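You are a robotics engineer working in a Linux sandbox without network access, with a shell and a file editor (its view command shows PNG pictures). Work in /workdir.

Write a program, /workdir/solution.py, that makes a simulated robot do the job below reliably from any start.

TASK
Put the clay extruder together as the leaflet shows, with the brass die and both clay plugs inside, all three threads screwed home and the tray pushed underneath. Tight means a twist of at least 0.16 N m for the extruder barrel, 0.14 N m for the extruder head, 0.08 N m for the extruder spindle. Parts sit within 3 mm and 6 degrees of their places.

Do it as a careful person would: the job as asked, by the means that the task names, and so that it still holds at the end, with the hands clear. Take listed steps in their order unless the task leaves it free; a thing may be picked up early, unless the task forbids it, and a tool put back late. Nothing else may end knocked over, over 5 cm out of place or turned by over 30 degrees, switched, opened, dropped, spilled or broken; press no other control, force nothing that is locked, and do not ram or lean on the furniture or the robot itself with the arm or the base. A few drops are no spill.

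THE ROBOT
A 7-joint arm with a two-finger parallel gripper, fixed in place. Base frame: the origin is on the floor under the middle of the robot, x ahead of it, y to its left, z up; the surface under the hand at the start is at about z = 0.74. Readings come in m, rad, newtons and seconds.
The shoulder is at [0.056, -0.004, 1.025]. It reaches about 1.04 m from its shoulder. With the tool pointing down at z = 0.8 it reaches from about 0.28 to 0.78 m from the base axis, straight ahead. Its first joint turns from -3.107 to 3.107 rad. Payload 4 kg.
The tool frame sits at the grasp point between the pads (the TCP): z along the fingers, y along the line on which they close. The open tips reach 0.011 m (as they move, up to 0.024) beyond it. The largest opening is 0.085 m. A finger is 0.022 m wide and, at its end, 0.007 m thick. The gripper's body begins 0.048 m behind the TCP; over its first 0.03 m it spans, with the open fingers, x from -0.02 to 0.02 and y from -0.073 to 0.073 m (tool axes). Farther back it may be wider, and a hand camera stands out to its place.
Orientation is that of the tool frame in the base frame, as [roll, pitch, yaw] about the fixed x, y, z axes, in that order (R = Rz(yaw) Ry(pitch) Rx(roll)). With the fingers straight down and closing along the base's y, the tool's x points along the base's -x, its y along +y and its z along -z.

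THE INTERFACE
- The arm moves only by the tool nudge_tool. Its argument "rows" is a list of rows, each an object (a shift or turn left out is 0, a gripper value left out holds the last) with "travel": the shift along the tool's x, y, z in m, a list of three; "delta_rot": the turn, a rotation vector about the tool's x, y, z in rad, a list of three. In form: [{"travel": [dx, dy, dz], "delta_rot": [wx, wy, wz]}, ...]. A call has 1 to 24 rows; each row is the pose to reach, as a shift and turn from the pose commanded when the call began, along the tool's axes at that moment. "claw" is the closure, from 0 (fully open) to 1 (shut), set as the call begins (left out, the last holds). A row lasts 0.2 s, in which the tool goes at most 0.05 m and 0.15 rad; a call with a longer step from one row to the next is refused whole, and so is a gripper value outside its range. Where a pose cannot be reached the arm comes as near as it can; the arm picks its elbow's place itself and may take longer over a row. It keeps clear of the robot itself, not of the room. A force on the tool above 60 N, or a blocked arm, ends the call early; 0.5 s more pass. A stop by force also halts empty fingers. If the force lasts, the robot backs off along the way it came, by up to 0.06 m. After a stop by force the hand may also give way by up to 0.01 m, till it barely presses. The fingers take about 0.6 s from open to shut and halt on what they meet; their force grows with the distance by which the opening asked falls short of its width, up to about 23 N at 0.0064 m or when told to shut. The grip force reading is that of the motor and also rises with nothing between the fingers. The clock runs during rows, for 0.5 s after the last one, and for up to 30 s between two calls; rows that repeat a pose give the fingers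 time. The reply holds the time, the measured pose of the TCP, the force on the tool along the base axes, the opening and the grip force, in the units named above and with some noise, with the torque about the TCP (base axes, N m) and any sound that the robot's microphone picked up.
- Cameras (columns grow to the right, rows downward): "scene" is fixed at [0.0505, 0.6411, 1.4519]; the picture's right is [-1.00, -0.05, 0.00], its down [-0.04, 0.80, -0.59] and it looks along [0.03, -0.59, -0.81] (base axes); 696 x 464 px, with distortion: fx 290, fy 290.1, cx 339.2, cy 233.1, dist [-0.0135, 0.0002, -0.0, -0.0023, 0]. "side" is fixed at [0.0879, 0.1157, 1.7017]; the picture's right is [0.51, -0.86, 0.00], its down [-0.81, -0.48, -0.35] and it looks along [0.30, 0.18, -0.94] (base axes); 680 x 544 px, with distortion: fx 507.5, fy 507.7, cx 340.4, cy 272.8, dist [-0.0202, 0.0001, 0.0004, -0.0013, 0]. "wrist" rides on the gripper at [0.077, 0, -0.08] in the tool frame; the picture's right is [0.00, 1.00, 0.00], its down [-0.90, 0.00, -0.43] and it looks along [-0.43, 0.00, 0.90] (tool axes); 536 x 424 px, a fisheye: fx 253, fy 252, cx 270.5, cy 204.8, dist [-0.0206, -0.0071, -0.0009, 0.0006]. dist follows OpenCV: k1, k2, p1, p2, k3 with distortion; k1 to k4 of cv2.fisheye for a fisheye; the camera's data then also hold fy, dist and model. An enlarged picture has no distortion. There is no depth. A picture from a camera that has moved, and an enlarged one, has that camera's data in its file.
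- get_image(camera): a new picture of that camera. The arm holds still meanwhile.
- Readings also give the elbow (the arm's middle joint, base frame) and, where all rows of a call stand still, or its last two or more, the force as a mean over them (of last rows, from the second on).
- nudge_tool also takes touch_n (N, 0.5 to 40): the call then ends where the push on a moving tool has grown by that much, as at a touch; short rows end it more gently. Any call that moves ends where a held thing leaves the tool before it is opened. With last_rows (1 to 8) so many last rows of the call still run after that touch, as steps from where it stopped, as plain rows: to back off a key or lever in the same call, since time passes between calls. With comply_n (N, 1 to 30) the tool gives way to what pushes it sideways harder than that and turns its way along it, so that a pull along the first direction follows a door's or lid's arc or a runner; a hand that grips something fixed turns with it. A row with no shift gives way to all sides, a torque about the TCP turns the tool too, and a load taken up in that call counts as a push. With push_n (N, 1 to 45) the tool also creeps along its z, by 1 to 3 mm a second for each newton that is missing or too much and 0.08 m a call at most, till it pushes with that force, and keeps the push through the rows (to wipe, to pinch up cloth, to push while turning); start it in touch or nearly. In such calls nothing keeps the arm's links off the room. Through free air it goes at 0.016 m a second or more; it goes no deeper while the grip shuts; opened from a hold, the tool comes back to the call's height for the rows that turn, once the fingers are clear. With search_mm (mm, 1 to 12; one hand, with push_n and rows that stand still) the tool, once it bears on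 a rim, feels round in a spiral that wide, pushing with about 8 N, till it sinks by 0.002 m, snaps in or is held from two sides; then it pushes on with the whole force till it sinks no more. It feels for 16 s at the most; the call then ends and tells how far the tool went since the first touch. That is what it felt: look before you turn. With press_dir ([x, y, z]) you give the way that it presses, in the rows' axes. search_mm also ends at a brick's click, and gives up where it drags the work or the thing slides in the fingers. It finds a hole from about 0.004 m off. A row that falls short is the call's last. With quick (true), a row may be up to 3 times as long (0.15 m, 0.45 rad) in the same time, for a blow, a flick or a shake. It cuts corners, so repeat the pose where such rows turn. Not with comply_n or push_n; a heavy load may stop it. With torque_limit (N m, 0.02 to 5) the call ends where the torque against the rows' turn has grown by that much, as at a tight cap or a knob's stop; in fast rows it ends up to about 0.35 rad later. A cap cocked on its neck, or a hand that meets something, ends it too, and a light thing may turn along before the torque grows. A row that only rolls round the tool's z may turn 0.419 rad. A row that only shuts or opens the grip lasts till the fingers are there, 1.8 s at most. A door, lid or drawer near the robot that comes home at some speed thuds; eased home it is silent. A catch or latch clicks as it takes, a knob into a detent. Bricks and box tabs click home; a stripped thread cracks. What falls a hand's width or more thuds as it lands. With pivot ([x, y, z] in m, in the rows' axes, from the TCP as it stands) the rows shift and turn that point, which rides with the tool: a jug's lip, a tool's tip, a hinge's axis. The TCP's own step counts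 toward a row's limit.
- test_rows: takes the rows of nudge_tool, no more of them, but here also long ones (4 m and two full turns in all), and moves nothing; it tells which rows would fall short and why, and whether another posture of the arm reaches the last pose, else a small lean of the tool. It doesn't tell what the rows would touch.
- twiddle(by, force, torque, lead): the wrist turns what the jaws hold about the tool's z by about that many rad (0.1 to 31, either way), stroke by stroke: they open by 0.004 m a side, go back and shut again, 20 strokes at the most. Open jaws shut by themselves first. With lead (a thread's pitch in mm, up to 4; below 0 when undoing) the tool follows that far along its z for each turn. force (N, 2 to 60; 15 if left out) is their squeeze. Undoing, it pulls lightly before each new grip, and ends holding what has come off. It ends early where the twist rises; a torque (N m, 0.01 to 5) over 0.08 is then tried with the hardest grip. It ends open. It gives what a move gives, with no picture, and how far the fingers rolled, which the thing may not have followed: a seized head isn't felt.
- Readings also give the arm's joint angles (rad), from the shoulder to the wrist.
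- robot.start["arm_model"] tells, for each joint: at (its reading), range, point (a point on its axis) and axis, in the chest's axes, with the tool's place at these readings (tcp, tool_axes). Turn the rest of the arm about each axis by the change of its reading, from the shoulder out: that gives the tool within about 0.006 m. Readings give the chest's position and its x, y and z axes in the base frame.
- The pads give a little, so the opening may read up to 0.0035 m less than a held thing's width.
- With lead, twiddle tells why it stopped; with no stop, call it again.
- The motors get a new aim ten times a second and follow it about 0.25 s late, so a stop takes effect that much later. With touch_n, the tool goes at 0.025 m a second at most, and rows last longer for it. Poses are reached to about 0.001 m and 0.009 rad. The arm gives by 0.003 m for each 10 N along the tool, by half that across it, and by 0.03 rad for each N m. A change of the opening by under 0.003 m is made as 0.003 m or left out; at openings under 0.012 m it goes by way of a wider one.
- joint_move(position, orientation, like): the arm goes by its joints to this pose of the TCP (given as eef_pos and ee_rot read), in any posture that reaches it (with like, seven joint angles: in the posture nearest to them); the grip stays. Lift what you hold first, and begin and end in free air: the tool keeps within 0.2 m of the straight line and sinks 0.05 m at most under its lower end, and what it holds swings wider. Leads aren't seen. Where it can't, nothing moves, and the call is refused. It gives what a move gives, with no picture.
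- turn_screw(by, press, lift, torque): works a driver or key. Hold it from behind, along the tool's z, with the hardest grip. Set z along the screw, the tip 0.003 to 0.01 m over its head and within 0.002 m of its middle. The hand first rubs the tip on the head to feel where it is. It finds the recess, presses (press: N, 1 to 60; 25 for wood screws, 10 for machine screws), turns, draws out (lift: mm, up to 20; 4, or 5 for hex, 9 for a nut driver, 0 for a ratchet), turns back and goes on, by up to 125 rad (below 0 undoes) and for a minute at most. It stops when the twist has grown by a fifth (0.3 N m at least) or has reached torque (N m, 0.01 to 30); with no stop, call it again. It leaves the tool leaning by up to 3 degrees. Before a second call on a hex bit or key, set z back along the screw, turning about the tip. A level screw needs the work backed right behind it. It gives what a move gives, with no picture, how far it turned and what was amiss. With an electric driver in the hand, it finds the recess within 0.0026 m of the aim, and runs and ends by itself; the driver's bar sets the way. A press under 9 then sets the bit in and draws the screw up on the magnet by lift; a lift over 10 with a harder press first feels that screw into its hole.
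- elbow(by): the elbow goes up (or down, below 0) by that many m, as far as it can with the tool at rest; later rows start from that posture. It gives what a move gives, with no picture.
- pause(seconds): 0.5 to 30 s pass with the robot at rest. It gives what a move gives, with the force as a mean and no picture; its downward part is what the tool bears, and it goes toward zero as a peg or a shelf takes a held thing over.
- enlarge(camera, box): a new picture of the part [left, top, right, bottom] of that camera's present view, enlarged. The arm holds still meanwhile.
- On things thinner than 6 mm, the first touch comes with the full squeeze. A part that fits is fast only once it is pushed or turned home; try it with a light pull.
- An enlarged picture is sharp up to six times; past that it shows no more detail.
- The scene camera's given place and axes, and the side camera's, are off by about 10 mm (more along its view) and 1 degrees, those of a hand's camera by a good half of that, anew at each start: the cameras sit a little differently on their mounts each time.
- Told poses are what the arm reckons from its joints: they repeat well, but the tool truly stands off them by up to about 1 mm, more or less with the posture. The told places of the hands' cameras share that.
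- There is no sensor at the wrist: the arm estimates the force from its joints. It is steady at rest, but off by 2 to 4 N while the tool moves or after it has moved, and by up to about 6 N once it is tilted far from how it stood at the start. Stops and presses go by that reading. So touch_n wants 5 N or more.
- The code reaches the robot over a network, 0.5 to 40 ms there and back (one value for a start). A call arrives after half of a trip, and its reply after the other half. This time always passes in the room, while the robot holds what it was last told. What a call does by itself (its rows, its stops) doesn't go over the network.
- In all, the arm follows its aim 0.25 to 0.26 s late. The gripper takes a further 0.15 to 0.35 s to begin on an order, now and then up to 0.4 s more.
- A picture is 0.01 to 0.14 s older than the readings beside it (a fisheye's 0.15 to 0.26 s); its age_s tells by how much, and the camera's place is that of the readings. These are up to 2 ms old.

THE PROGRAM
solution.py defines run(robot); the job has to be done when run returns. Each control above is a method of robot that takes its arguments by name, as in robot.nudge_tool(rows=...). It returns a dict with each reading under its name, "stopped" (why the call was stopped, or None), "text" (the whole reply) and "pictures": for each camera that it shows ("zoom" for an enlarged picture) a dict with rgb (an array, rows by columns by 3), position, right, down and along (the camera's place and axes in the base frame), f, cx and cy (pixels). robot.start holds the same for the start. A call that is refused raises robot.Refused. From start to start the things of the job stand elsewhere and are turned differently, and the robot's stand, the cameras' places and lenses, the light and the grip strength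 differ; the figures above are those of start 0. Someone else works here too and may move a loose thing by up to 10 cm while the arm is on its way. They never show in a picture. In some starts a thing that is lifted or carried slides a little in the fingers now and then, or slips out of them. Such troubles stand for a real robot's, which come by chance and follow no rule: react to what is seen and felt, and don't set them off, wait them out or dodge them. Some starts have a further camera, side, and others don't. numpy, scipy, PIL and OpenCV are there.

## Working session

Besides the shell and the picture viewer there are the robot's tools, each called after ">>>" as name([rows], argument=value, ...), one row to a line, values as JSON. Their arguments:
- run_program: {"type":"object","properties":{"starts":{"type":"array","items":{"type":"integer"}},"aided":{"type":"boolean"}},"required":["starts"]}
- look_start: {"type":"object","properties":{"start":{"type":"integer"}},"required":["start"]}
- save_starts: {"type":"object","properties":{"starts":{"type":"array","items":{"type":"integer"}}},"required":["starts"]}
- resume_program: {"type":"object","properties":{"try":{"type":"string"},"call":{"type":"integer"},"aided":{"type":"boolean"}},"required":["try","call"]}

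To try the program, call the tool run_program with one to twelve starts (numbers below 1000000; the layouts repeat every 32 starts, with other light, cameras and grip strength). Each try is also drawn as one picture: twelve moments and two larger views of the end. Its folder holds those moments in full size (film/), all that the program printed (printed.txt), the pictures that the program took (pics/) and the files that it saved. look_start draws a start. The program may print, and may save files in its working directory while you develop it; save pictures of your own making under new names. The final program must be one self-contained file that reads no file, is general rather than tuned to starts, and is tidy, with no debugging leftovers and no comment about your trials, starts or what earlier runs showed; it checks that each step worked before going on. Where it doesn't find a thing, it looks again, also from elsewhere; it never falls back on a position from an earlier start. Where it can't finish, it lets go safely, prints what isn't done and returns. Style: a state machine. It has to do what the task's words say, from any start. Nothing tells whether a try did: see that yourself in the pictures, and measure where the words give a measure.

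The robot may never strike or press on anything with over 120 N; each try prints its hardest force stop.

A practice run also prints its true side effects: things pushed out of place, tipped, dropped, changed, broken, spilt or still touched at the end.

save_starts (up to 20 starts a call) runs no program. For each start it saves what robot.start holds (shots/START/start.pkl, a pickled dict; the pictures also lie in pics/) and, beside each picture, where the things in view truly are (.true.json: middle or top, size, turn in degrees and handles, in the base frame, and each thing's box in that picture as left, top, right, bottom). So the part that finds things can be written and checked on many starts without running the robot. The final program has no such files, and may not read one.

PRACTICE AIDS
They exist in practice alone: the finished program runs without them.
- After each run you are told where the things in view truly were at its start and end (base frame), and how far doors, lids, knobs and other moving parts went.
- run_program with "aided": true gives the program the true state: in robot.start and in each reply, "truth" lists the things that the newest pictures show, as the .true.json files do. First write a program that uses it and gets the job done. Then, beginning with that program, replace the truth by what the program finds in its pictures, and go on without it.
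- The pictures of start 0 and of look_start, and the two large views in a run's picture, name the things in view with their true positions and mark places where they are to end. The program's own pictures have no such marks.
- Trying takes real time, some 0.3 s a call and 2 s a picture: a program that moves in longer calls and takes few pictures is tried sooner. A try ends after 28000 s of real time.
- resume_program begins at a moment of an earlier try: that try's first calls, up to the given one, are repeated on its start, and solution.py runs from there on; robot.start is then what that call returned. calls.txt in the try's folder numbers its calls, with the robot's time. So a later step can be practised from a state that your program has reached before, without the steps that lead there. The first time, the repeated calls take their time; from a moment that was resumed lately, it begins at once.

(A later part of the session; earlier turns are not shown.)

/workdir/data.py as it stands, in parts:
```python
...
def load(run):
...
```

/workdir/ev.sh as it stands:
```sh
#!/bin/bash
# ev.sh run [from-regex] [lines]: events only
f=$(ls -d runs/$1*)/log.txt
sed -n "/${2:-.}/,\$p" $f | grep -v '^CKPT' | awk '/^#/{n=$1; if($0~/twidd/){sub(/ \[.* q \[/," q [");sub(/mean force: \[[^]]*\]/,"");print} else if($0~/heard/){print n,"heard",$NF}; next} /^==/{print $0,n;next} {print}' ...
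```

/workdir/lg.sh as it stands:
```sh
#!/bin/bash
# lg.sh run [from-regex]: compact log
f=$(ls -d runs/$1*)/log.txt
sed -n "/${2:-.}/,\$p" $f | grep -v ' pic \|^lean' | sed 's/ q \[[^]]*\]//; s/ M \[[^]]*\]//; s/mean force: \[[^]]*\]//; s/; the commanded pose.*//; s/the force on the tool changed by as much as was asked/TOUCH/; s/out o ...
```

>>> run_program(starts=[292,306,300,301,302,303,304,305,307,308,309,310], aided=false)

```text
start 292: the program ran to its end; ended at 797 s after 336 calls; force stops 0; side effects: none; picture: runs/018_start292/film.png
truly, at the start (base frame, m): clay extruder stand middle [0.478, 0.485, 0.772], turned -76.0 degrees; brass twig die middle [0.338, 0.56, 0.759], turned 179.0 degrees; grey clay plug middle [0.361, 0.339, 0.751], turned 81.0 degrees; grey clay plug middle [0.27, 0.638, 0.763], turned 133.0 degrees; extruder piston middle [0.155, 0.514, 0.752], turned -43.0 degrees; yellow catch tray middle [0.739, 0.244, 0.762], turned -45.0 degrees; extruder barrel middle [0.594, 0.485, 0.766], turned -45.0 degrees; extruder head middle [0.647, 0.103, 0.765], turned -44.0 degrees; extruder spindle middle [0.619, 0.308, 0.785], turned -45.0 degrees; extruder ware board middle [0.668, 0.258, 0.761], turned -45.0 degrees
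truly, at the end (base frame, m): clay extruder stand middle [0.478, 0.485, 0.772], turned -76.0 degrees; brass twig die middle [0.478, 0.485, 0.807], turned 165.0 degrees; grey clay plug middle [0.476, 0.485, 0.825], turned 74.0 degrees; grey clay plug middle [0.477, 0.486, 0.848], turned 95.0 degrees; extruder piston middle [0.478, 0.485, 0.872], turned -71.0 degrees; yellow catch tray middle [0.455, 0.48, 0.761], turned 104.0 degrees; extruder barrel middle [0.478, 0.485, 0.838], turned 97.0 degrees; extruder head middle [0.478, 0.485, 0.885], turned 14.0 degrees; extruder spindle middle [0.478, 0.485, 0.918], turned -15.0 degrees; red star die middle [0.262, 0.514, 0.759], turned -47.0 degrees
The extruder is assembled.

start 306: the program ran to its end; ended at 770 s after 305 calls; force stops 0; side effects: none; picture: runs/018_start306/film.png
truly, at the start (base frame, m): clay extruder stand middle [0.448, 0.344, 0.772], turned -40.0 degrees; brass twig die middle [0.301, 0.371, 0.747], turned -134.0 degrees; grey clay plug middle [0.326, 0.469, 0.763], turned -178.0 degrees; grey clay plug middle [0.194, 0.491, 0.763], turned 135.0 degrees; extruder piston middle [0.28, 0.3, 0.752], turned 45.0 degrees; yellow catch tray middle [0.658, 0.102, 0.762], turned -44.0 degrees; extruder barrel middle [0.591, 0.217, 0.777], turned -115.0 degrees; extruder head middle [0.522, 0.03, 0.765], turned 24.0 degrees; extruder spindle middle [0.537, 0.165, 0.785], turned -44.0 degrees; extruder ware board middle [0.587, 0.116, 0.761], turned -44.0 degrees; extruder leaflet middle [0.634, 0.543, 0.873], turned -41.0 degrees; red star die middle [0.191, 0.368, 0.759], turned -45.0 degrees
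truly, at the end (base frame, m): clay extruder stand middle [0.448, 0.344, 0.772], turned -40.0 degrees; brass twig die middle [0.448, 0.344, 0.807], turned 137.0 degrees; grey clay plug middle [0.447, 0.345, 0.848], turned 153.0 degrees; grey clay plug middle [0.448, 0.345, 0.825], turned 84.0 degrees; extruder piston middle [0.448, 0.344, 0.872], turned 20.0 degrees; yellow catch tray middle [0.434, 0.327, 0.761], turned 140.0 degrees; extruder barrel middle [0.448, 0.344, 0.838], turned -69.0 degrees; extruder head middle [0.448, 0.344, 0.885], turned 118.0 degrees; extruder spindle middle [0.448, 0.344, 0.918], turned 22.0 degrees; red star die middle [0.191, 0.368, 0.759], turned -45.0 degrees; extruder ware board middle [0.587, 0.116, 0.761], turned -44.0 degrees; die ware board middle [0.209, 0.506, 0.746], turned -45.0 degrees; extruder leaflet middle [0.634, 0.543, 0.873], turned -41.0 degrees
insert: the die did not go in
fetch: the fingers did not close on the head as they should
The extruder is assembled.

start 300: the program ran to its end; ended at 759 s after 311 calls; force stops 0; side effects: none; picture: runs/018_start300/film.png
truly, at the start (base frame, m): clay extruder stand middle [0.491, 0.354, 0.772], turned -51.0 degrees; brass twig die middle [0.181, 0.373, 0.752], turned -25.0 degrees; grey clay plug middle [0.339, 0.532, 0.763], turned -7.0 degrees; grey clay plug middle [0.279, 0.491, 0.763], turned 138.0 degrees; extruder piston middle [0.333, 0.412, 0.764], turned 22.0 degrees; yellow catch tray middle [0.739, 0.103, 0.762], turned -45.0 degrees; extruder barrel middle [0.573, 0.093, 0.777], turned 87.0 degrees; extruder head middle [0.672, -0.084, 0.761], turned 48.0 degrees; extruder spindle middle [0.619, 0.166, 0.785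], turned -45.0 degrees; blue ribbon die middle [0.156, 0.481, 0.759], turned -42.0 degrees; red star die middle [0.283, 0.368, 0.759], turned -42.0 degrees; die ware board middle [0.292, 0.506, 0.746], turned -42.0 degrees
truly, at the end (base frame, m): clay extruder stand middle [0.491, 0.354, 0.772], turned -50.0 degrees; brass twig die middle [0.491, 0.354, 0.807], turned 73.0 degrees; grey clay plug middle [0.491, 0.353, 0.848], turned -28.0 degrees; grey clay plug middle [0.491, 0.354, 0.825], turned 126.0 degrees; extruder piston middle [0.49, 0.355, 0.872], turned -2.0 degrees; yellow catch tray middle [0.474, 0.339, 0.761], turned 129.0 degrees; extruder barrel middle [0.491, 0.354, 0.838], turned -60.0 degrees; extruder head middle [0.491, 0.354, 0.885], turned -156.0 degrees; extruder spindle middle [0.491, 0.354, 0.918], turned 25.0 degrees; red star die middle [0.283, 0.368, 0.759], turned -42.0 degrees; die ware board middle [0.292, 0.506, 0.746], turned -42.0 degrees; blue ribbon die middle [0.156, 0.481, 0.759], turned -42.0 degrees
The extruder is assembled.

start 301: the program ran to its end; ended at 696 s after 286 calls; force stops 0; side effects: none; picture: runs/018_start301/film.png
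truly, at the start (base frame, m): clay extruder stand middle [0.547, 0.384, 0.772], turned -44.0 degrees; brass twig die middle [0.418, 0.276, 0.747], turned -16.0 degrees; grey clay plug middle [0.487, 0.563, 0.763], turned 174.0 degrees; grey clay plug middle [0.312, 0.523, 0.763], turned 140.0 degrees; extruder piston middle [0.332, 0.305, 0.752], turned 16.0 degrees; yellow catch tray middle [0.769, 0.128, 0.762], turned -49.0 degrees; extruder barrel middle [0.655, 0.353, 0.765], turned 117.0 degrees; extruder head middle [0.631, 0.072, 0.765], turned -76.0 degrees; extruder spindle middle [0.654, 0.2, 0.785], turned -49.0 degrees; extruder ware board middle [0.7, 0.147, 0.761], turned -49.0 degrees; red star die middle [0.319, 0.399, 0.759], turned -40.0 degrees
truly, at the end (base frame, m): clay extruder stand middle [0.547, 0.384, 0.772], turned -44.0 degrees; brass twig die middle [0.547, 0.385, 0.807], turned -1.0 degrees; grey clay plug middle [0.546, 0.385, 0.848], turned 163.0 degrees; grey clay plug middle [0.546, 0.385, 0.825], turned 129.0 degrees; extruder piston middle [0.547, 0.385, 0.872], turned 4.0 degrees; yellow catch tray middle [0.532, 0.368, 0.761], turned -44.0 degrees; extruder barrel middle [0.547, 0.384, 0.838], turned -26.0 degrees; extruder head middle [0.547, 0.384, 0.885], turned 42.0 degrees; extruder spindle middle [0.547, 0.384, 0.918], turned -13.0 degrees; red star die middle [0.319, 0.399, 0.759], turned -40.0 degrees; die ware board middle [0.325, 0.538, 0.746], turned -40.0 degrees; blue ribbon die middle [0.189, 0.509, 0.759], turned -40.0 degrees
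The extruder is assembled.

start 302: the program ran to its end; ended at 817 s after 346 calls; force stops 0; side effects: none; picture: runs/018_start302/film.png
truly, at the start (base frame, m): clay extruder stand middle [0.448, 0.527, 0.772], turned -48.0 degrees; brass twig die middle [0.446, 0.711, 0.759], turned -68.0 degrees; grey clay plug middle [0.287, 0.726, 0.763], turned 21.0 degrees; grey clay plug middle [0.231, 0.669, 0.763], turned 136.0 degrees; extruder piston middle [0.258, 0.426, 0.752], turned 108.0 degrees; yellow catch tray middle [0.704, 0.279, 0.762], turned -45.0 degrees; extruder barrel middle [0.367, 0.307, 0.766], turned -118.0 degrees; extruder head middle [0.557, 0.44, 0.76], turned -137.0 degrees; extruder spindle middle [0.583, 0.343, 0.785], turned -45.0 degrees; extruder ware board middle [0.633, 0.293, 0.761], turned -45.0 degrees
truly, at the end (base frame, m): clay extruder stand middle [0.448, 0.527, 0.772], turned -48.0 degrees; brass twig die middle [0.448, 0.527, 0.807], turned -93.0 degrees; grey clay plug middle [0.449, 0.527, 0.848], turned 5.0 degrees; grey clay plug middle [0.447, 0.527, 0.825], turned 119.0 degrees; extruder piston middle [0.447, 0.527, 0.872], turned 104.0 degrees; yellow catch tray middle [0.431, 0.512, 0.761], turned 132.0 degrees; extruder barrel middle [0.448, 0.527, 0.838], turned -54.0 degrees; extruder head middle [0.448, 0.527, 0.885], turned 29.0 degrees; extruder spindle middle [0.448, 0.527, 0.918], turned -3.0 degrees; red star die middle [0.23, 0.545, 0.759], turned -44.0 degrees
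The extruder is assembled.

start 303: the program ran to its end; ended at 701 s after 277 calls; force stops 0; side effects: none; picture: runs/018_start303/film.png
truly, at the start (base frame, m): clay extruder stand middle [0.566, 0.403, 0.772], turned -33.0 degrees; brass twig die middle [0.471, 0.523, 0.754], turned -165.0 degrees; grey clay plug middle [0.416, 0.263, 0.751], turned 140.0 degrees; grey clay plug middle [0.336, 0.59, 0.763], turned 137.0 degrees; extruder piston middle [0.259, 0.624, 0.764], turned 27.0 degrees; yellow catch tray middle [0.81, 0.161, 0.762], turned -48.0 degrees; extruder barrel middle [0.745, 0.306, 0.777], turned 101.0 degrees; extruder head middle [0.642, 0.132, 0.765], turned 56.0 degrees; extruder spindle middle [0.693, 0.231, 0.785], turned -48.0 degrees; red star die middle [0.336, 0.466, 0.759], turned -43.0 degrees; die ware board middle [0.35, 0.604, 0.746], turned -43.0 degrees; blue ribbon die middle [0.213, 0.583, 0.759], turned -43.0 degrees
truly, at the end (base frame, m): clay extruder stand middle [0.566, 0.403, 0.772], turned -33.0 degrees; grey clay plug middle [0.566, 0.403, 0.848], turned 146.0 degrees; grey clay plug middle [0.565, 0.404, 0.825], turned 125.0 degrees; extruder piston middle [0.566, 0.404, 0.872], turned 7.0 degrees; yellow catch tray middle [0.554, 0.384, 0.761], turned -33.0 degrees; extruder barrel middle [0.566, 0.403, 0.838], turned -65.0 degrees; extruder head middle [0.566, 0.403, 0.885], turned 140.0 degrees; extruder spindle middle [0.566, 0.403, 0.918], turned -32.0 degrees; red star die middle [0.336, 0.466, 0.759], turned -43.0 degrees
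The extruder is assembled.

start 304: the program ran to its end; ended at 41 s after 34 calls; force stops 0; side effects: none; picture: runs/018_start304/film.png
truly, at the start (base frame, m): clay extruder stand middle [0.445, 0.481, 0.772], turned -48.0 degrees; brass twig die middle [0.298, 0.356, 0.747], turned 70.0 degrees; grey clay plug middle [0.041, 0.586, 0.757], turned 106.0 degrees; grey clay plug middle [0.198, 0.655, 0.763], turned 139.0 degrees; extruder piston middle [0.311, 0.548, 0.752], turned -2.0 degrees; yellow catch tray middle [0.656, 0.235, 0.762], turned -42.0 degrees; extruder barrel middle [0.336, 0.316, 0.766], turned 114.0 degrees; extruder head middle [0.659, 0.378, 0.765], turned 111.0 degrees; extruder spindle middle [0.533, 0.293, 0.785], turned -42.0 degrees; blue ribbon die middle [0.075, 0.642, 0.759], turned -41.0 degrees; red star die middle [0.204, 0.531, 0.759], turned -41.0 degrees; die ware board middle [0.211, 0.67, 0.746], turned -41.0 degrees
truly, at the end (base frame, m): clay extruder stand middle [0.445, 0.481, 0.772], turned -48.0 degrees; brass twig die middle [0.298, 0.356, 0.747], turned 70.0 degrees; grey clay plug middle [0.041, 0.586, 0.757], turned 106.0 degrees; grey clay plug middle [0.198, 0.655, 0.763], turned 139.0 degrees; extruder piston middle [0.311, 0.548, 0.752], turned -2.0 degrees; yellow catch tray middle [0.656, 0.235, 0.762], turned -42.0 degrees; extruder barrel middle [0.336, 0.316, 0.766], turned 114.0 degrees; extruder head middle [0.659, 0.378, 0.765], turned 111.0 degrees; extruder spindle middle [0.533, 0.293, 0.785], turned -42.0 degrees; blue ribbon die middle [0.075, 0.642, 0.759], turned -41.0 degrees; red star die middle [0.204, 0.531, 0.759], turned -41.0 degrees
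survey: the arm was stopped on its way: stopped in row 2: the arm was blocked (arm near the robot's body); the commanded pose is now the measured one
survey: the arm was stopped on its way: stopped in row 2: the arm was blocked (arm near the robot's body); the commanded pose is now the measured one
survey: the arm was stopped on its way: stopped in row 2: the arm was blocked (arm near the robot's body); the commanded pose is now the measured one
survey: the arm was stopped on its way: stopped in row 2: the arm was blocked (arm near the robot's body); the commanded pose is now the measured one
survey: the arm was stopped on its way: stopped in row 8: the arm was blocked (arm near the robot's body); the commanded pose is now the measured one
survey: the arm was stopped on its way: stopped in row 2: the arm was blocked (arm near the robot's body); the commanded pose is now the measured one
survey: the arm was stopped on its way: stopped in row 2: the arm was blocked (arm near the robot's body); the commanded pose is now the measured one
survey: the arm was stopped on its way: stopped in row 2: the arm was blocked (arm near the robot's body); the commanded pose is now the measured one
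survey: the arm was stopped on its way: stopped in row 2: the arm was blocked (arm near the robot's body); the commanded pose is now the measured one
survey: the arm was stopped on its way: stopped in row 2: the arm was blocked (arm near the robot's body); the commanded pose is now the measured one
survey: the arm was stopped on its way: stopped in row 2: the arm was blocked (arm near the robot's body); the commanded pose is now the measured one
finish: the arm was stopped on its way: stopped in row 1: the arm was blocked (arm near the robot's body); the commanded pose is now the measured one
Not done: die, barrel, plug, plug, piston, head, spindle, tray

start 305: the program ran to its end; ended at 1614 s after 813 calls; force stops 0; side effects: none; picture: runs/018_start305/film.png
truly, at the start (base frame, m): clay extruder stand middle [0.436, 0.42, 0.772], turned -56.0 degrees; brass twig die middle [0.282, 0.542, 0.759], turned -93.0 degrees; grey clay plug middle [0.172, 0.368, 0.751], turned 89.0 degrees; grey clay plug middle [0.19, 0.572, 0.763], turned 138.0 degrees; extruder piston middle [0.301, 0.641, 0.764], turned 2.0 degrees; yellow catch tray middle [0.667, 0.166, 0.762], turned -46.0 degrees; extruder barrel middle [0.388, 0.275, 0.766], turned 114.0 degrees; extruder head middle [0.465, 0.07, 0.761], turned -120.0 degrees; extruder spindle middle [0.548, 0.232, 0.785], turned -46.0 degrees; red star die middle [0.193, 0.448, 0.759], turned -42.0 degrees; extruder ware board middle [0.597, 0.181, 0.761], turned -46.0 degrees
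truly, at the end (base frame, m): clay extruder stand middle [0.436, 0.42, 0.772], turned -56.0 degrees; brass twig die middle [0.436, 0.42, 0.807], turned -104.0 degrees; grey clay plug middle [0.436, 0.419, 0.848], turned 88.0 degrees; grey clay plug middle [0.435, 0.419, 0.825], turned 111.0 degrees; extruder piston middle [0.301, 0.641, 0.764], turned 2.0 degrees; yellow catch tray middle [0.667, 0.166, 0.762], turned -46.0 degrees; extruder barrel middle [0.436, 0.42, 0.838], turned -57.0 degrees; extruder head middle [0.465, 0.07, 0.761], turned -120.0 degrees; extruder spindle middle [0.548, 0.232, 0.785], turned -46.0 degrees; extruder ware board middle [0.597, 0.181, 0.761], turned -46.0 degrees; red star die middle [0.193, 0.448, 0.759], turned -42.0 degrees
rearrange: the hand cannot get at the plug
rearrange: the hand cannot get at the plug
rearrange: the hand cannot get at the plug
rearrange: the hand cannot get at the plug
fetch: the plug is not to be seen
rearrange: the hand cannot get at the plug
rearrange: the hand cannot get at the plug
rearrange: the hand cannot get at the plug
fetch: the plug is not to be seen
rearrange: the hand cannot get at the plug
fetch: the plug is not to be seen
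Not done: plug, piston, head, spindle, tray

start 307: the program ran to its end; ended at 707 s after 286 calls; force stops 0; side effects: none; picture: runs/018_start307/film.png
truly, at the start (base frame, m): clay extruder stand middle [0.515, 0.424, 0.772], turned -49.0 degrees; brass twig die middle [0.332, 0.626, 0.759], turned -35.0 degrees; grey clay plug middle [0.225, 0.508, 0.763], turned -31.0 degrees; grey clay plug middle [0.27, 0.567, 0.763], turned 136.0 degrees; extruder piston middle [0.387, 0.255, 0.752], turned 137.0 degrees; yellow catch tray middle [0.734, 0.18, 0.762], turned -44.0 degrees; extruder barrel middle [0.621, 0.025, 0.777], turned 127.0 degrees; extruder head middle [0.531, 0.208, 0.765], turned -100.0 degrees; extruder spindle middle [0.613, 0.241, 0.785], turned -44.0 degrees; extruder ware board middle [0.663, 0.193, 0.761], turned -44.0 degrees; red star die middle [0.269, 0.443, 0.759], turned -44.0 degrees
truly, at the end (base frame, m): clay extruder stand middle [0.515, 0.424, 0.772], turned -48.0 degrees; brass twig die middle [0.516, 0.424, 0.807], turned -54.0 degrees; grey clay plug middle [0.516, 0.424, 0.825], turned -56.0 degrees; grey clay plug middle [0.515, 0.423, 0.848], turned 104.0 degrees; extruder piston middle [0.514, 0.424, 0.872], turned 136.0 degrees; yellow catch tray middle [0.499, 0.409, 0.761], turned 132.0 degrees; extruder barrel middle [0.515, 0.424, 0.838], turned -80.0 degrees; extruder head middle [0.515, 0.424, 0.885], turned -17.0 degrees; extruder spindle middle [0.515, 0.424, 0.918], turned -20.0 degrees; red star die middle [0.269, 0.443, 0.759], turned -44.0 degrees; die ware board middle [0.284, 0.581, 0.746], turned -44.0 degrees; extruder ware board middle [0.663, 0.193, 0.761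], turned -44.0 degrees
The extruder is assembled.

start 308: the program ran to its end; ended at 685 s after 270 calls; force stops 0; side effects: none; picture: runs/018_start308/film.png
truly, at the start (base frame, m): clay extruder stand middle [0.525, 0.389, 0.772], turned -41.0 degrees; brass twig die middle [0.542, 0.533, 0.747], turned 54.0 degrees; grey clay plug middle [0.375, 0.408, 0.757], turned 125.0 degrees; grey clay plug middle [0.292, 0.541, 0.763], turned 139.0 degrees; extruder piston middle [0.387, 0.567, 0.764], turned 124.0 degrees; yellow catch tray middle [0.774, 0.138, 0.762], turned -45.0 degrees; extruder barrel middle [0.612, 0.327, 0.765], turned 116.0 degrees; extruder head middle [0.623, 0.064, 0.765], turned 5.0 degrees; extruder spindle middle [0.654, 0.202, 0.785], turned -45.0 degrees; extruder ware board middle [0.704, 0.152, 0.761], turned -45.0 degrees
truly, at the end (base frame, m): clay extruder stand middle [0.525, 0.389, 0.772], turned -41.0 degrees; brass twig die middle [0.525, 0.389, 0.807], turned 23.0 degrees; grey clay plug middle [0.524, 0.39, 0.848], turned 20.0 degrees; grey clay plug middle [0.525, 0.389, 0.825], turned 109.0 degrees; extruder piston middle [0.525, 0.389, 0.872], turned 100.0 degrees; yellow catch tray middle [0.511, 0.372, 0.761], turned -41.0 degrees; extruder barrel middle [0.525, 0.389, 0.838], turned 41.0 degrees; extruder head middle [0.525, 0.389, 0.885], turned 128.0 degrees; extruder spindle middle [0.525, 0.389, 0.918], turned 20.0 degrees; red star die middle [0.298, 0.417, 0.759], turned -41.0 degrees; die ware board middle [0.305, 0.556, 0.746], turned -41.0 degrees
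The extruder is assembled.

start 309: the program ran to its end; ended at 820 s after 354 calls; force stops 0; side effects: none; picture: runs/018_start309/film.png
truly, at the start (base frame, m): clay extruder stand middle [0.585, 0.491, 0.772], turned -48.0 degrees; brass twig die middle [0.282, 0.484, 0.75], turned -40.0 degrees; grey clay plug middle [0.412, 0.453, 0.751], turned 82.0 degrees; grey clay plug middle [0.345, 0.64, 0.763], turned 136.0 degrees; extruder piston middle [0.432, 0.34, 0.752], turned 96.0 degrees; yellow catch tray middle [0.8, 0.242, 0.762], turned -49.0 degrees; extruder barrel middle [0.691, 0.186, 0.777], turned -62.0 degrees; extruder head middle [0.622, 0.279, 0.765], turned 57.0 degrees; extruder spindle middle [0.685, 0.314, 0.785], turned -49.0 degrees; red star die middle [0.344, 0.516, 0.759], turned -44.0 degrees; blue ribbon die middle [0.221, 0.634, 0.759], turned -44.0 degrees; die ware board middle [0.359, 0.654, 0.746], turned -44.0 degrees
truly, at the end (base frame, m): clay extruder stand middle [0.546, 0.453, 0.772], turned -48.0 degrees; brass twig die middle [0.546, 0.453, 0.807], turned -43.0 degrees; grey clay plug middle [0.546, 0.454, 0.825], turned 112.0 degrees; grey clay plug middle [0.546, 0.453, 0.848], turned 129.0 degrees; extruder piston middle [0.546, 0.453, 0.872], turned -144.0 degrees; yellow catch tray middle [0.529, 0.438, 0.761], turned -48.0 degrees; extruder barrel middle [0.546, 0.453, 0.838], turned -83.0 degrees; extruder head middle [0.546, 0.453, 0.885], turned 120.0 degrees; extruder spindle middle [0.546, 0.453, 0.918], turned -22.0 degrees; red star die middle [0.344, 0.516, 0.759], turned -44.0 degrees
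fetch: the fingers did not close on the tray as they should
The extruder is assembled.

start 310: the program ran to its end; ended at 694 s after 274 calls; force stops 0; side effects: none; picture: runs/018_start310/film.png
truly, at the start (base frame, m): clay extruder stand middle [0.56, 0.384, 0.772], turned -27.0 degrees; brass twig die middle [0.408, 0.354, 0.747], turned 36.0 degrees; grey clay plug middle [0.494, 0.522, 0.757], turned -101.0 degrees; grey clay plug middle [0.299, 0.534, 0.763], turned 136.0 degrees; extruder piston middle [0.329, 0.63, 0.764], turned 79.0 degrees; yellow catch tray middle [0.766, 0.118, 0.762], turned -47.0 degrees; extruder barrel middle [0.816, 0.205, 0.777], turned 134.0 degrees; extruder head middle [0.458, 0.221, 0.753], turned 86.0 degrees; extruder spindle middle [0.648, 0.186, 0.785], turned -47.0 degrees; red star die middle [0.298, 0.411, 0.759], turned -44.0 degrees; blue ribbon die middle [0.175, 0.528, 0.759], turned -44.0 degrees; die ware board middle [0.313, 0.549, 0.746], turned -44.0 degrees
truly, at the end (base frame, m): clay extruder stand middle [0.559, 0.384, 0.772], turned -27.0 degrees; brass twig die middle [0.559, 0.385, 0.807], turned 24.0 degrees; grey clay plug middle [0.558, 0.385, 0.848], turned -75.0 degrees; grey clay plug middle [0.558, 0.385, 0.825], turned 112.0 degrees; extruder piston middle [0.559, 0.384, 0.872], turned 48.0 degrees; yellow catch tray middle [0.549, 0.365, 0.761], turned -27.0 degrees; extruder barrel middle [0.559, 0.384, 0.838], turned 154.0 degrees; extruder head middle [0.559, 0.384, 0.885], turned 161.0 degrees; extruder spindle middle [0.559, 0.384, 0.918], turned -12.0 degrees; red star die middle [0.298, 0.411, 0.759], turned -44.0 degrees; extruder ware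 board middle [0.696, 0.134, 0.761], turned -47.0 degrees
The extruder is assembled.
```

```bash
cd /workdir && ./lg.sh 018_start304 '.' 330 | head -40; grep -h '^#[0-9]* .* q ' runs/018_start304/log.txt | sed 's/ F .* q / q /' | cut -c1-200 | head -12
```

```text
== SURVEY die
#2 1.0/1 nudge 2 {'claw': 0.0} [ -26. 461.9 1060.1] F [0.0, -0.1, 0.1] w85.1 g0 
#3 1.8/2 nudge 12 [ -26.5 462.6 1060.7] F [0.1, -1.1, -0.9] w85.1 g0 stops so far: 1 | stopped in row 2: the arm was blocked (arm near the robot's body)
SETBACK the arm was stopped on its way: stopped in row 2: the arm was blocked (arm near the robot's body)
== RECOVER die
CKPT RECOVER_die 3
#4 3.8/3 pause 0 {'seconds': 1.5} [ -26.4 462.6 1060.7] F [0.1, -1.1, -0.8] w85.1 g0 | stops so far: 1
== SURVEY die
#5 4.7/4 nudge 2 {'claw': 0.0} [ -26.4 462.6 1060.7] F [0.1, -1.1, -1.0] w85.1 g0 | stops so far: 1
#6 5.6/5 nudge 12 [ -26.3 464. 1062.6] F [-0.6, -0.1, -0.6] w85.1 g0 stops so far: 2 | stopped in row 2: the arm was blocked (arm near the robot's body)
SETBACK the arm was stopped on its way: stopped in row 2: the arm was blocked (arm near the robot's body)
== RECOVER die
CKPT RECOVER_die 6
#7 7.6/6 pause 0 {'seconds': 1.5} [ -26.3 464. 1062.7] F [-0.5, 0.0, -0.8] w85.1 g0 | stops so far: 2
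== SURVEY die
#8 8.5/7 nudge 2 {'claw': 0.0} [ -26.3 464. 1062.7] F [-0.6, 0.0, -0.8] w85.1 g0 | stops so far: 2
#9 9.3/8 nudge 12 [ -26.6 464.1 1063.3] F [0.2, 0.1, -0.7] w85.1 g0 stops so far: 3 | stopped in row 2: the arm was blocked (arm near the robot's body)
SETBACK the arm was stopped on its way: stopped in row 2: the arm was blocked (arm near the robot's body)
== RECOVER die
CKPT RECOVER_die 9
#10 11.3/9 pause 0 {'seconds': 1.5} [ -26.5 464.1 1063.5] F [0.1, -0.1, -0.5] w85.1 g0 | stops so far: 3
== SURVEY die
#11 12.2/10 nudge 2 {'claw': 0.0} [ -26.5 464.2 1063.5] F [0.2, -0.1, -0.6] w85.1 g0 | stops so far: 3
#12 13.0/11 nudge 12 [ -26.5 464. 1063.7] F [-0.1, -0.8, -0.6] w85.1 g0 stops so far: 4 | stopped in row 2: the arm was blocked (arm near the robot's body)
SETBACK the arm was stopped on its way: stopped in row 2: the arm was blocked (arm near the robot's body)
== RECOVER die
CKPT RECOVER_die 12
#13 15.0/12 pause 0 {'seconds': 1.5} [ -26.5 464.3 1063.9] F [-0.2, -0.9, -0.6] w85.1 g0 | stops so far: 4
== SURVEY die
#14 15.9/13 nudge 2 {'claw': 0.0} [ -26.5 464.3 1063.9] F [-0.2, -0.9, -0.6] w85.1 g0 | stops so far: 4
#15 17.9/14 nudge 12 [ -30.9 485.3 1095.7] F [0.6, 0.3, 0.1] w85.1 g0 stops so far: 5 | stopped in row 8: the arm was blocked (arm near the robot's body)
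SETBACK the arm was stopped on its way: stopped in row 8: the arm was blocked (arm near the robot's body)
== RECOVER die
CKPT RECOVER_die 15
#16 19.9/16 pause 0 {'seconds': 1.5} [ -31. 485.3 1095.7] F [0.6, 0.2, 0.0] w85.1 g0 | stops so far: 5
== SURVEY die
#17 20.8/17 nudge 2 {'claw': 0.0} [ -31. 485.3 1095.7] F [0.6, 0.3, 0.1] w85.1 g0 | stops so far: 5
#18 21.6/17 nudge 6 [ -31. 485.6 1096.5] F [0.3, -0.1, 0.5] w85.1 g0 stops so far: 6 | stopped in row 2: the arm was blocked (arm near the robot's body)
SETBACK the arm was stopped on its way: stopped in row 2: the arm was blocked (arm near the robot's body)
== RECOVER die
#2 1.0/1 nudge 2 {'claw': 0.0} [ -26.   461.9 1060.1] q [ 1.64  0.39 -0.17  1.32  0.06  1.43  1.33] mean force: [0.02, -0.01, 0.07]
#3 1.8/2 nudge 12  [ -26.5  462.6 1060.7] q [ 1.64  0.39 -0.17  1.32  0.06  1.43  1.31] stops so far: 1 | stopped in row 2: the arm was blocked (arm near the robot's body); the commanded pose is now t
#4 3.8/3 pause 0 {'seconds': 1.5} [ -26.4  462.6 1060.7] q [ 1.64  0.39 -0.17  1.32  0.06  1.43  1.31] mean force: [0.08, -1.14, -0.94] | stops so far: 1
#5 4.7/4 nudge 2 {'claw': 0.0} [ -26.4  462.6 1060.7] q [ 1.64  0.39 -0.17  1.32  0.06  1.43  1.31] mean force: [0.09, -1.13, -0.93] | stops so far: 1
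#6 5.6/5 nudge 12  [ -26.3  464.  1062.6] q [ 1.64  0.39 -0.17  1.32  0.06  1.42  1.26] stops so far: 2 | stopped in row 2: the arm was blocked (arm near the robot's body); the commanded pose is now t
#7 7.6/6 pause 0 {'seconds': 1.5} [ -26.3  464.  1062.7] q [ 1.64  0.39 -0.17  1.32  0.06  1.42  1.26] mean force: [-0.54, -0.02, -0.73] | stops so far: 2
#8 8.5/7 nudge 2 {'claw': 0.0} [ -26.3  464.  1062.7] q [ 1.64  0.39 -0.17  1.32  0.06  1.42  1.26] mean force: [-0.54, -0.04, -0.74] | stops so far: 2
#9 9.3/8 nudge 12  [ -26.6  464.1 1063.3] q [ 1.64  0.39 -0.17  1.32  0.06  1.43  1.24] stops so far: 3 | stopped in row 2: the arm was blocked (arm near the robot's body); the commanded pose is now t
#10 11.3/9 pause 0 {'seconds': 1.5} [ -26.5  464.1 1063.5] q [ 1.64  0.39 -0.17  1.32  0.06  1.43  1.24] mean force: [0.18, -0.04, -0.61] | stops so far: 3
#11 12.2/10 nudge 2 {'claw': 0.0} [ -26.5  464.2 1063.5] q [ 1.64  0.39 -0.17  1.32  0.06  1.43  1.24] mean force: [0.17, -0.05, -0.59] | stops so far: 3
#12 13.0/11 nudge 12  [ -26.5  464.  1063.7] q [ 1.64  0.39 -0.17  1.32  0.06  1.43  1.24] stops so far: 4 | stopped in row 2: the arm was blocked (arm near the robot's body); the commanded pose is no
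#13 15.0/12 pause 0 {'seconds': 1.5} [ -26.5  464.3 1063.9] q [ 1.64  0.39 -0.17  1.32  0.06  1.43  1.24] mean force: [-0.21, -0.87, -0.59] | stops so far: 4
```

```bash
cd /workdir && ./ev.sh 018_start305 'FETCH plug' 75
```

```text
== FETCH plug 
take plug lean 0 0.68 [ 0.161 0.003 -0.006] tilt 0.1 0.4
hold plug 0.74 42 0.74 43 [-0.3 0.1 -0. -0.2 -0.3 -0. ] [-0.3 0.1 -0. -0.2 -0.3 -0. ]
== INSERT plug #121
share 0.877
sight barrel 0.69 65 [ 1.7 -1.2 0.3]
hold plug 0.72 38 0.72 41 [ 0.1 0.2 -0.2 -0.1 -0. -0. ] [ 0.1 0.2 -0.2 -0.1 -0. -0. ]
insert plug foot 132.111 lowest 132
== CHECK plug #130
sight barrel 0.7 106 [ 1.6 -0.7 -0. ]
check plug 0.89 47 foot 74.71 seat 74 tilt 0.3 [-0.9 1.1] least 0.6
== FETCH plug #133
== REARRANGE plug #133
SETBACK the hand cannot get at the plug
== RECOVER plug #133
== SURVEY plug #137
refind stand 0.66 109 [-0.516 0.573 -0.565]
survey boards [(([0.202, 0.587 , 0.739]), 137), (([0.597, 0.183 , 0.739]), 133)] clutter [2065, 3033]
identify blue [0.064 0.564 ] [('other die', (0.87), 66)] T 0 [0.066 0.562 0.758]
identify red [0.192 0.445] [('head', (0.18), -38), ('other die', (0.86), 66)] T 0 [0.191 0.448 0.758]
identify red [0.464 0.072] [('head', (0.62), 56), ('other die', (0.26), -12)] T 20 [0.464 0.068 0.758]
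identify yellow [0.671 0.164] [('tray', (0.7), 129), ('die', (0.21), -12)] T 0 [0.667 0.166 0.761]
identify green [0.301 0.647] [('piston', (0.76), 90)] T 0 [0.302 0.642 0.765]
identify grey [0.545 0.230] [('barrel', (0.18), -39), ('spindle', (0.51), 37), ('plug', (0.19), -15)] T 0 [0.550 0.232 0.784]
identify grey [0.388 0.407] [('barrel', (0.29), -8), ('spindle', (0.51), 2), ('plug', (0.34), 6)] T 93 [0.389 0.405 0.766]
identify grey [0.168 0.371] [('barrel', (0.24), -41), ('spindle', (0.26), -19), ('plug', (0.71), 41)] T 0 [0.171 0.368 0.751]
== FETCH plug #165
take plug lean 0 0.78 [1.056 0.378 0.471 ] tilt 0.2 0.3
hold plug 0.73 40 0.73 41 [ 0.1 0.5 -0. 0.3 -0.4 0. ] [ 0.1 0.5 -0.1 0.3 -0.4 0. ]
== INSERT plug #173
share 0.855
sight barrel 0.69 64 [ 0.2 -0.9 0.4]
hold plug 0.72 36 0.73 38 [-0.4 0.1 0.2 0. 0. 0. ] [-0.4 0.1 0.2 0.1 0. 0. ]
insert plug foot 132.087 lowest 132
== CHECK plug #184
sight barrel 0.7 105 [-0.5 -1.2 -0.5]
check plug 0.48 12 foot 100.04 seat 97 tilt 0.1 [1.3 1.6] least 0.6
== SURVEY plug #187
refind stand 0.66 107 [ 0.138 0.982 -0.459]
survey boards [(([0.204, 0.589, 0.740]), 137), (([0.599, 0.184, 0.739]), 133)] clutter [2100, 2559]
identify blue [0.062 0.567] [('other die', (0.83), 61)] T 0 [0.065 0.562 0.758]
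identify red [0.464 0.076] [('head', (0.58), 59), ('other die', (0.22), -10)] T 20 [0.464 0.070 0.758]
identify red [0.186 0.455] [('head', (0.21), -43), ('other die', (0.78), 63)] T 0 [0.192 0.448 0.758]
identify yellow [0.634 0.146] [('tray', (0.28), -43), ('die', (0.23), -18)] T 21 [0.645 0.138 0.763]
identify yellow [0.670 0.160] [('tray', (0.51), 49), ('die', (0.17), -18)] T 1 [0.668 0.166 0.762]
identify green [0.303 0.645] [('piston', (0.75), 87)] T 0 [0.301 0.640 0.765]
identify grey [0.470 0.375] [('barrel', (0.33), -7), ('spindle', (0.32), -14), ('plug', (0.25), -5)] T 74 [0.482 0.371 0.769 ]
identify grey [0.430 0.370] [('barrel', (0.45), 5), ('spindle', (0.37), 7), ('plug', (0.29), -1)] T 69 [0.433 0.385 0.765]
identify grey [0.468 0.372] [('barrel', (0.38), 1), ('spindle', (0.24), -16), ('plug', (0.26), -22)] T 98 [0.454 0.388 0.775]
identify grey [0.402 0.396] [('barrel', (0.27), -15), ('spindle', (0.13), -36), ('plug', (0.29), 1)] T 73 [0.414 0.400 0.769 ]
identify grey [0.562 0.219 ] [('barrel', (0.23), -29), ('spindle', (0.57), 48), ('plug', (0.24), -12)] T 0 [0.549 0.232 0.785]
identify grey [0.812 0.474] [('barrel', (0.28), -15), ('spindle', (0.29), -12), ('plug', (0.32), -3)] T 62 [0.799 0.469 0.759]
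identify grey [0.431 0.343] [('barrel', (0.25), -17), ('spindle', (0.27), -7), ('plug', (0.39), 6)] T 78 [0.442 0.342 0.768]
identify grey [0.784 0.444] [('barrel', (0.3), -23), ('spindle', (0.42), -17), ('plug', (0.21), -14)] T 95 [0.772 0.437 0.757]
refind stand 0.66 111 [-0.035 -0.047 -0.317]
survey boards [(([0.202, 0.588, 0.739]), 137), (([0.598, 0.182, 0.739]), 133)] clutter [2065, 2949]
identify blue [0.063 0.565] [('other die', (0.87), 65)] T 0 [0.066 0.562 0.758]
identify red [0.190 0.447] [('head', (0.16), -44), ('other die', (0.84), 64)] T 0 [0.192 0.448 0.758]
identify red [0.465 0.073] [('head', (0.6), 56), ('other die', (0.24), -11)] T 19 [0.463 0.069 0.758]
identify yellow [0.643 0.153] [('tray', (0.55), 53), ('die', (0.19), -17)] T 2 [0.665 0.164 0.762]
identify green [0.301 0.642] [('piston', (0.76), 84)] T 0 [0.301 0.641 0.765]
identify grey [0.418 0.382] [('barrel', (0.53), -8), ('spindle', (0.14), -12), ('plug', (0.4), 9)] T 61 [0.426 0.383 0.769]
identify grey [0.387 0.415] [('barrel', (0.38), -8), ('spindle', (0.25), -16), ('plug', (0.21), -7)] T 74 [0.398 0.420 0.768]
identify grey [0.479 0.446] [('barrel', (0.44), -2), ('spindle', (0.32), -10), ('plug', (0.35), 6)] T 74 [0.489 0.448 0.766]
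identify grey [0.466 0.373] [('barrel', (0.26), -12), ('spindle', (0.19), -18), ('plug', (0.21), -9)] T 91 [0.463 0.367 0.767 ]
identify grey [0.541 0.243] [('barrel', (0.32), -23), ('spindle', (0.56), 42), ('plug', (0.21), -10)] T 0 [0.548 0.232 0.785]
== FETCH plug #257
== REARRANGE plug #257
SETBACK the hand cannot get at the plug
== RECOVER plug #257
== SURVEY plug #261
refind stand 0.67 108 [ 0.764 -0.412 -0.269]
survey boards [(([0.202, 0.587 , 0.739]), 137), (([0.596, 0.182, 0.739]), 133)] clutter [2065, 3030]
identify blue [0.065 0.564 ] [('other die', (0.86), 61)] T 0 [0.066 0.562 0.758]
identify red [0.192 0.446] [('head', (0.21), -35), ('other die', (0.86), 65)] T 0 [0.192 0.447 0.758]
```

View /workdir/runs/018_start304/film.png

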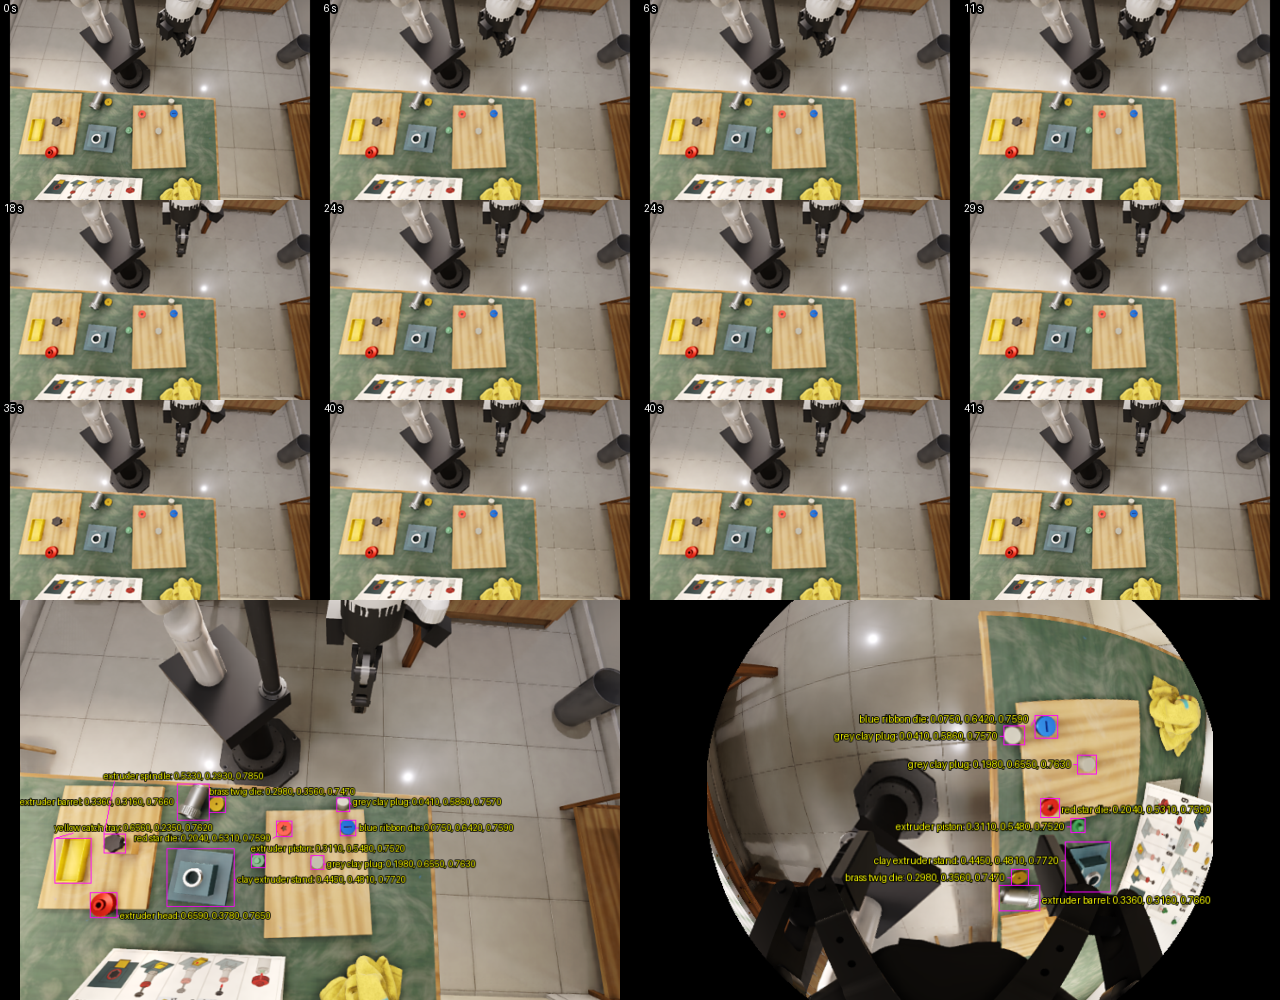

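```bash
cd /workdir && python3 - <<'EOF'
import pickle,glob,numpy as np
np.set_printoptions(precision=3,suppress=True)
rows=[]
for f in sorted(glob.glob('shots/*/start.pkl'))+sorted(glob.glob('runs/01[5-8]*/shots.pkl')):
    s=pickle.load(open(f,'rb')); s=s.get('start',s)
    p=s['pictures']
    print(f.split('/')[1],np.array(s['eef_pos']),'q1 %.2f'%s['joint angles'][0],'scene',np.array(p['scene']['position']), 'side',np.array(p['side']['position']) if 'side' in p else None) if 'runs/018' in f or 'shots/' in f and int(f.split('/')[1])<12 else None
    rows.append(np.r_[s['eef_pos'],p['scene']['position']])
rows=np.array(rows); print(len(rows),rows.min(0),rows.max(0)); print(np.sort(np.degrees(np.arctan2(rows[:,1],rows[:,0]))).round())
EOF
```

```text
0 [0.457 0.047 1.097] q1 -0.73 scene [0.051 0.641 1.452] side [0.088 0.116 1.702]
1 [0.286 0.36  1.057] q1 0.95 scene [ 0.4   -0.488  1.295] side [0.518 0.034 1.726]
10 [0.282 0.349 1.083] q1 0.98 scene [0.221 0.495 1.29 ] side [0.568 0.03  1.739]
11 [0.237 0.353 1.041] q1 1.10 scene [0.395 0.643 1.292] side [ 0.405 -0.025  1.749]
2 [0.209 0.467 1.   ] q1 1.25 scene [0.225 0.644 1.291] side [0.434 0.192 1.818]
3 [0.429 0.166 1.026] q1 -0.07 scene [0.057 0.494 1.292] side [0.34  0.335 1.783]
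4 [0.446 0.113 1.058] q1 -0.48 scene [0.059 0.5   1.452] side [0.302 0.339 1.857]
5 [0.458 0.04  1.097] q1 -0.75 scene [0.228 0.501 1.291] side [0.226 0.281 1.791]
6 [0.443 0.314 1.057] q1 0.65 scene [0.06  0.504 1.294] side [0.275 0.781 2.016]
7 [0.48  0.159 1.025] q1 -0.14 scene [0.229 0.505 1.453] side [0.133 0.368 1.705]
8 [0.35  0.383 1.001] q1 0.92 scene [ 0.226 -0.641  1.454] side [0.19  0.012 2.122]
9 [0.324 0.327 1.041] q1 0.86 scene [0.395 0.494 1.451] side [0.586 0.03  1.757]
018_start292 [0.449 0.098 1.072] q1 -0.53 scene [0.223 0.643 1.451] side [0.424 0.149 1.843]
018_start300 [0.124 0.355 1.092] q1 1.38 scene [0.06  0.499 1.292] side [ 0.476 -0.095  1.739]
018_start301 [0.442 0.127 1.066] q1 -0.44 scene [ 0.062 -0.494  1.298] side [0.206 0.432 1.705]
018_start302 [0.453 0.082 1.043] q1 -0.56 scene [0.057 0.642 1.293] side [0.21  0.232 1.743]
018_start303 [0.392 0.313 1.028] q1 0.65 scene [ 0.054 -0.636  1.302] side [0.369 0.013 2.128]
018_start304 [-0.026  0.462  1.06 ] q1 1.64 scene [0.218 0.648 1.449] side [0.057 0.438 1.793]
018_start305 [0.368 0.277 1.08 ] q1 0.61 scene [0.059 0.651 1.452] side [0.079 0.141 2.084]
018_start306 [0.534 0.259 0.993] q1 0.24 scene [0.058 0.5   1.451] side [0.12  0.208 1.704]
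018_start307 [0.42  0.189 1.028] q1 -0.01 scene [0.057 0.493 1.292] side [0.117 0.32  1.736]
018_start308 [0.453 0.075 1.073] q1 -0.58 scene [0.397 0.64  1.293] side [0.442 0.108 1.727]
018_start309 [0.24  0.454 0.994] q1 1.18 scene [0.401 0.645 1.45 ] side [0.315 0.129 1.714]
018_start310 [0.289 0.381 1.081] q1 1.02 scene [ 0.224 -0.489  1.294] side [0.556 0.068 1.712]
76 [-0.026 -0.094  0.993  0.047 -0.641  1.29 ] [0.537 0.476 1.1   0.406 0.651 1.458]
[-12. -11.  -9.  -8.   5.   5.   6.   8.   9.   9.  10.  12.  14.  15.
  15.  15.  16.  17.  18.  19.  19.  21.  24.  24.  24.  25.  26.  27.
  31.  35.  35.  35.  37.  37.  39.  39.  42.  42.  42.  45.  45.  48.
  49.  51.  51.  52.  52.  53.  53.  56.  56.  56.  56.  56.  61.  62.
  63.  63.  66.  66.  69.  69.  70.  70.  70.  71.  71.  72.  72.  74.
  77.  77.  78.  79.  93.  93.]
```

```bash
cd /workdir && ls runs/018_start304 runs/018_start304/film runs/018_start304/pics | head -60; grep -h '^#[0-9]* .* q ' runs/016_start144/log.txt | sed 's/ F .* q / q /' | cut -c1-130 | head -8; grep -l "near the robot" runs/*/log.txt; python3 - <<'EOF'
import pickle
for r in ('016_start144','018_start304'):
    s=pickle.load(open(f'runs/{r}/shots.pkl','rb'))['start']; print({k:v['position'] for k,v in s['pictures'].items()}, s['elbow'], s['arm_model']['point'][0])
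print(s['text'])
EOF
```

```text
runs/018_start304:
calls.txt
ck_12_RECOVER_die.pkl
ck_15_RECOVER_die.pkl
ck_18_RECOVER_die.pkl
ck_21_RECOVER_die.pkl
ck_24_RECOVER_die.pkl
ck_27_RECOVER_die.pkl
ck_30_RECOVER_die.pkl
ck_3_RECOVER_die.pkl
ck_6_RECOVER_die.pkl
ck_9_RECOVER_die.pkl
film
film.png
log.txt
pics
printed.txt
shots.pkl
solution.py

runs/018_start304/film:
00_0s.png
01_6s.png
02_6s.png
03_11s.png
04_18s.png
05_24s.png
06_24s.png
07_29s.png
08_35s.png
09_40s.png
10_40s.png
11_41s.png

runs/018_start304/pics:
000_scene.json
000_scene.png
000_side.json
000_side.png
000_wrist.json
000_wrist.png
001_wrist.json
001_wrist.png
#2 1.0/2 nudge 2 {'claw': 0.0} [ 456.1   61.2 1071.3] q [-0.61  0.4  -1.12  1.5   0.36  1.46  2.62] mean force: [-0.02, -0.03, -0.
#3 6.3/7 nudge 24  [ 564.7   77.7 1125.4] q [-0.1   0.35 -0.39  1.22  0.15  1.39 -0.11] 
#4 7.0/8 nudge 1  [ 564.7   77.7 1125.3] q [-0.1   0.35 -0.39  1.22  0.15  1.39 -0.11] mean force: [0.36, 0.79, -0.51]
#6 12.2/14 nudge 21  [451.5 493.9 884.9] q [ 0.61  1.03 -0.8   0.94  0.67  1.4   1.4 ] 
#7 14.0/16 elbow 0 {'by': 0.3} [451.5 494.  885.1] q [ 0.79  0.92 -0.28  0.96  0.23  1.29  1.62] out of reach, approached as far a
#9 16.6/20 nudge 10  [454.4 512.5 930. ] q [ 0.89  0.92 -0.05  0.78  0.04  1.44  0.58] 
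#11 19.4/23 nudge 11  [454.2 492.3 883.9] q [ 0.99  0.9   0.22  0.97 -0.18  1.28 -0.51] 
#13 21.9/26 nudge 10  [465.4 477.3 930.8] q [ 1.04  0.87  0.46  0.93 -0.35  1.4  -1.52] 
runs/018_start304/log.txt
{'scene': array([ 0.2164, -0.488 ,  1.2957]), 'wrist': array([0.3786, 0.0605, 1.1513]), 'side': array([0.1111, 0.4038, 1.8094])} [0.1871, -0.099, 1.4139] [0.06, 0.0, -0.1284]
{'scene': array([0.2179, 0.6476, 1.4493]), 'wrist': array([-0.1034,  0.4612,  1.1398]), 'side': array([0.0574, 0.4383, 1.7927])} [0.0539, 0.1611, 1.414] [0.06, 0.0, -0.1284]
time_s: 0.0
eef_pos: [-0.026, 0.4619, 1.06]
ee_rot: [-3.141, -0.002, -3.141]
ft_force: [0.0, 0.0, 0.0]
moment: [0.0, 0.0, 0.0]
width: 0.0851
gripper_force: 0.0
joint angles: [1.642, 0.394, -0.169, 1.325, 0.065, 1.428, 1.333]
elbow: [0.0539, 0.1611, 1.414]
chest position: [-0.0, -0.0, 1.0248]
chest axes: [[1.0, 0.0, 0.0], [0.0, 1.0, 0.0], [0.0, 0.0, 1.0]]
```

>>> look_start(start=304)

```text
time_s: 0.0
eef_pos: [-0.026, 0.4619, 1.06]
ee_rot: [-3.141, -0.002, -3.141]
ft_force: [0.0, 0.0, 0.0]
moment: [0.0, 0.0, 0.0]
width: 0.0851
gripper_force: 0.0
joint angles: [1.642, 0.394, -0.169, 1.325, 0.065, 1.428, 1.333]
elbow: [0.0539, 0.1611, 1.414]
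chest position: [-0.0, -0.0, 1.0248]
chest axes: [[1.0, 0.0, 0.0], [0.0, 1.0, 0.0], [0.0, 0.0, 1.0]]
pictures: runs/019_start304/pics/000_scene.png, runs/019_start304/pics/000_wrist.png, runs/019_start304/pics/000_side.png
```

```bash
cd /workdir && python3 - <<'EOF'
import cv2,numpy as np
a=[cv2.imread(f'runs/018_start304/pics/000_{k}.png') for k in ('scene','side')]+[cv2.imread('runs/018_start304/film/11_41s.png')]
a=[cv2.resize(i,(int(i.shape[1]*460/i.shape[0]),460)) for i in a]
cv2.imwrite('v/a.png',np.hstack(a))
EOF
```

```text
(no output)
```

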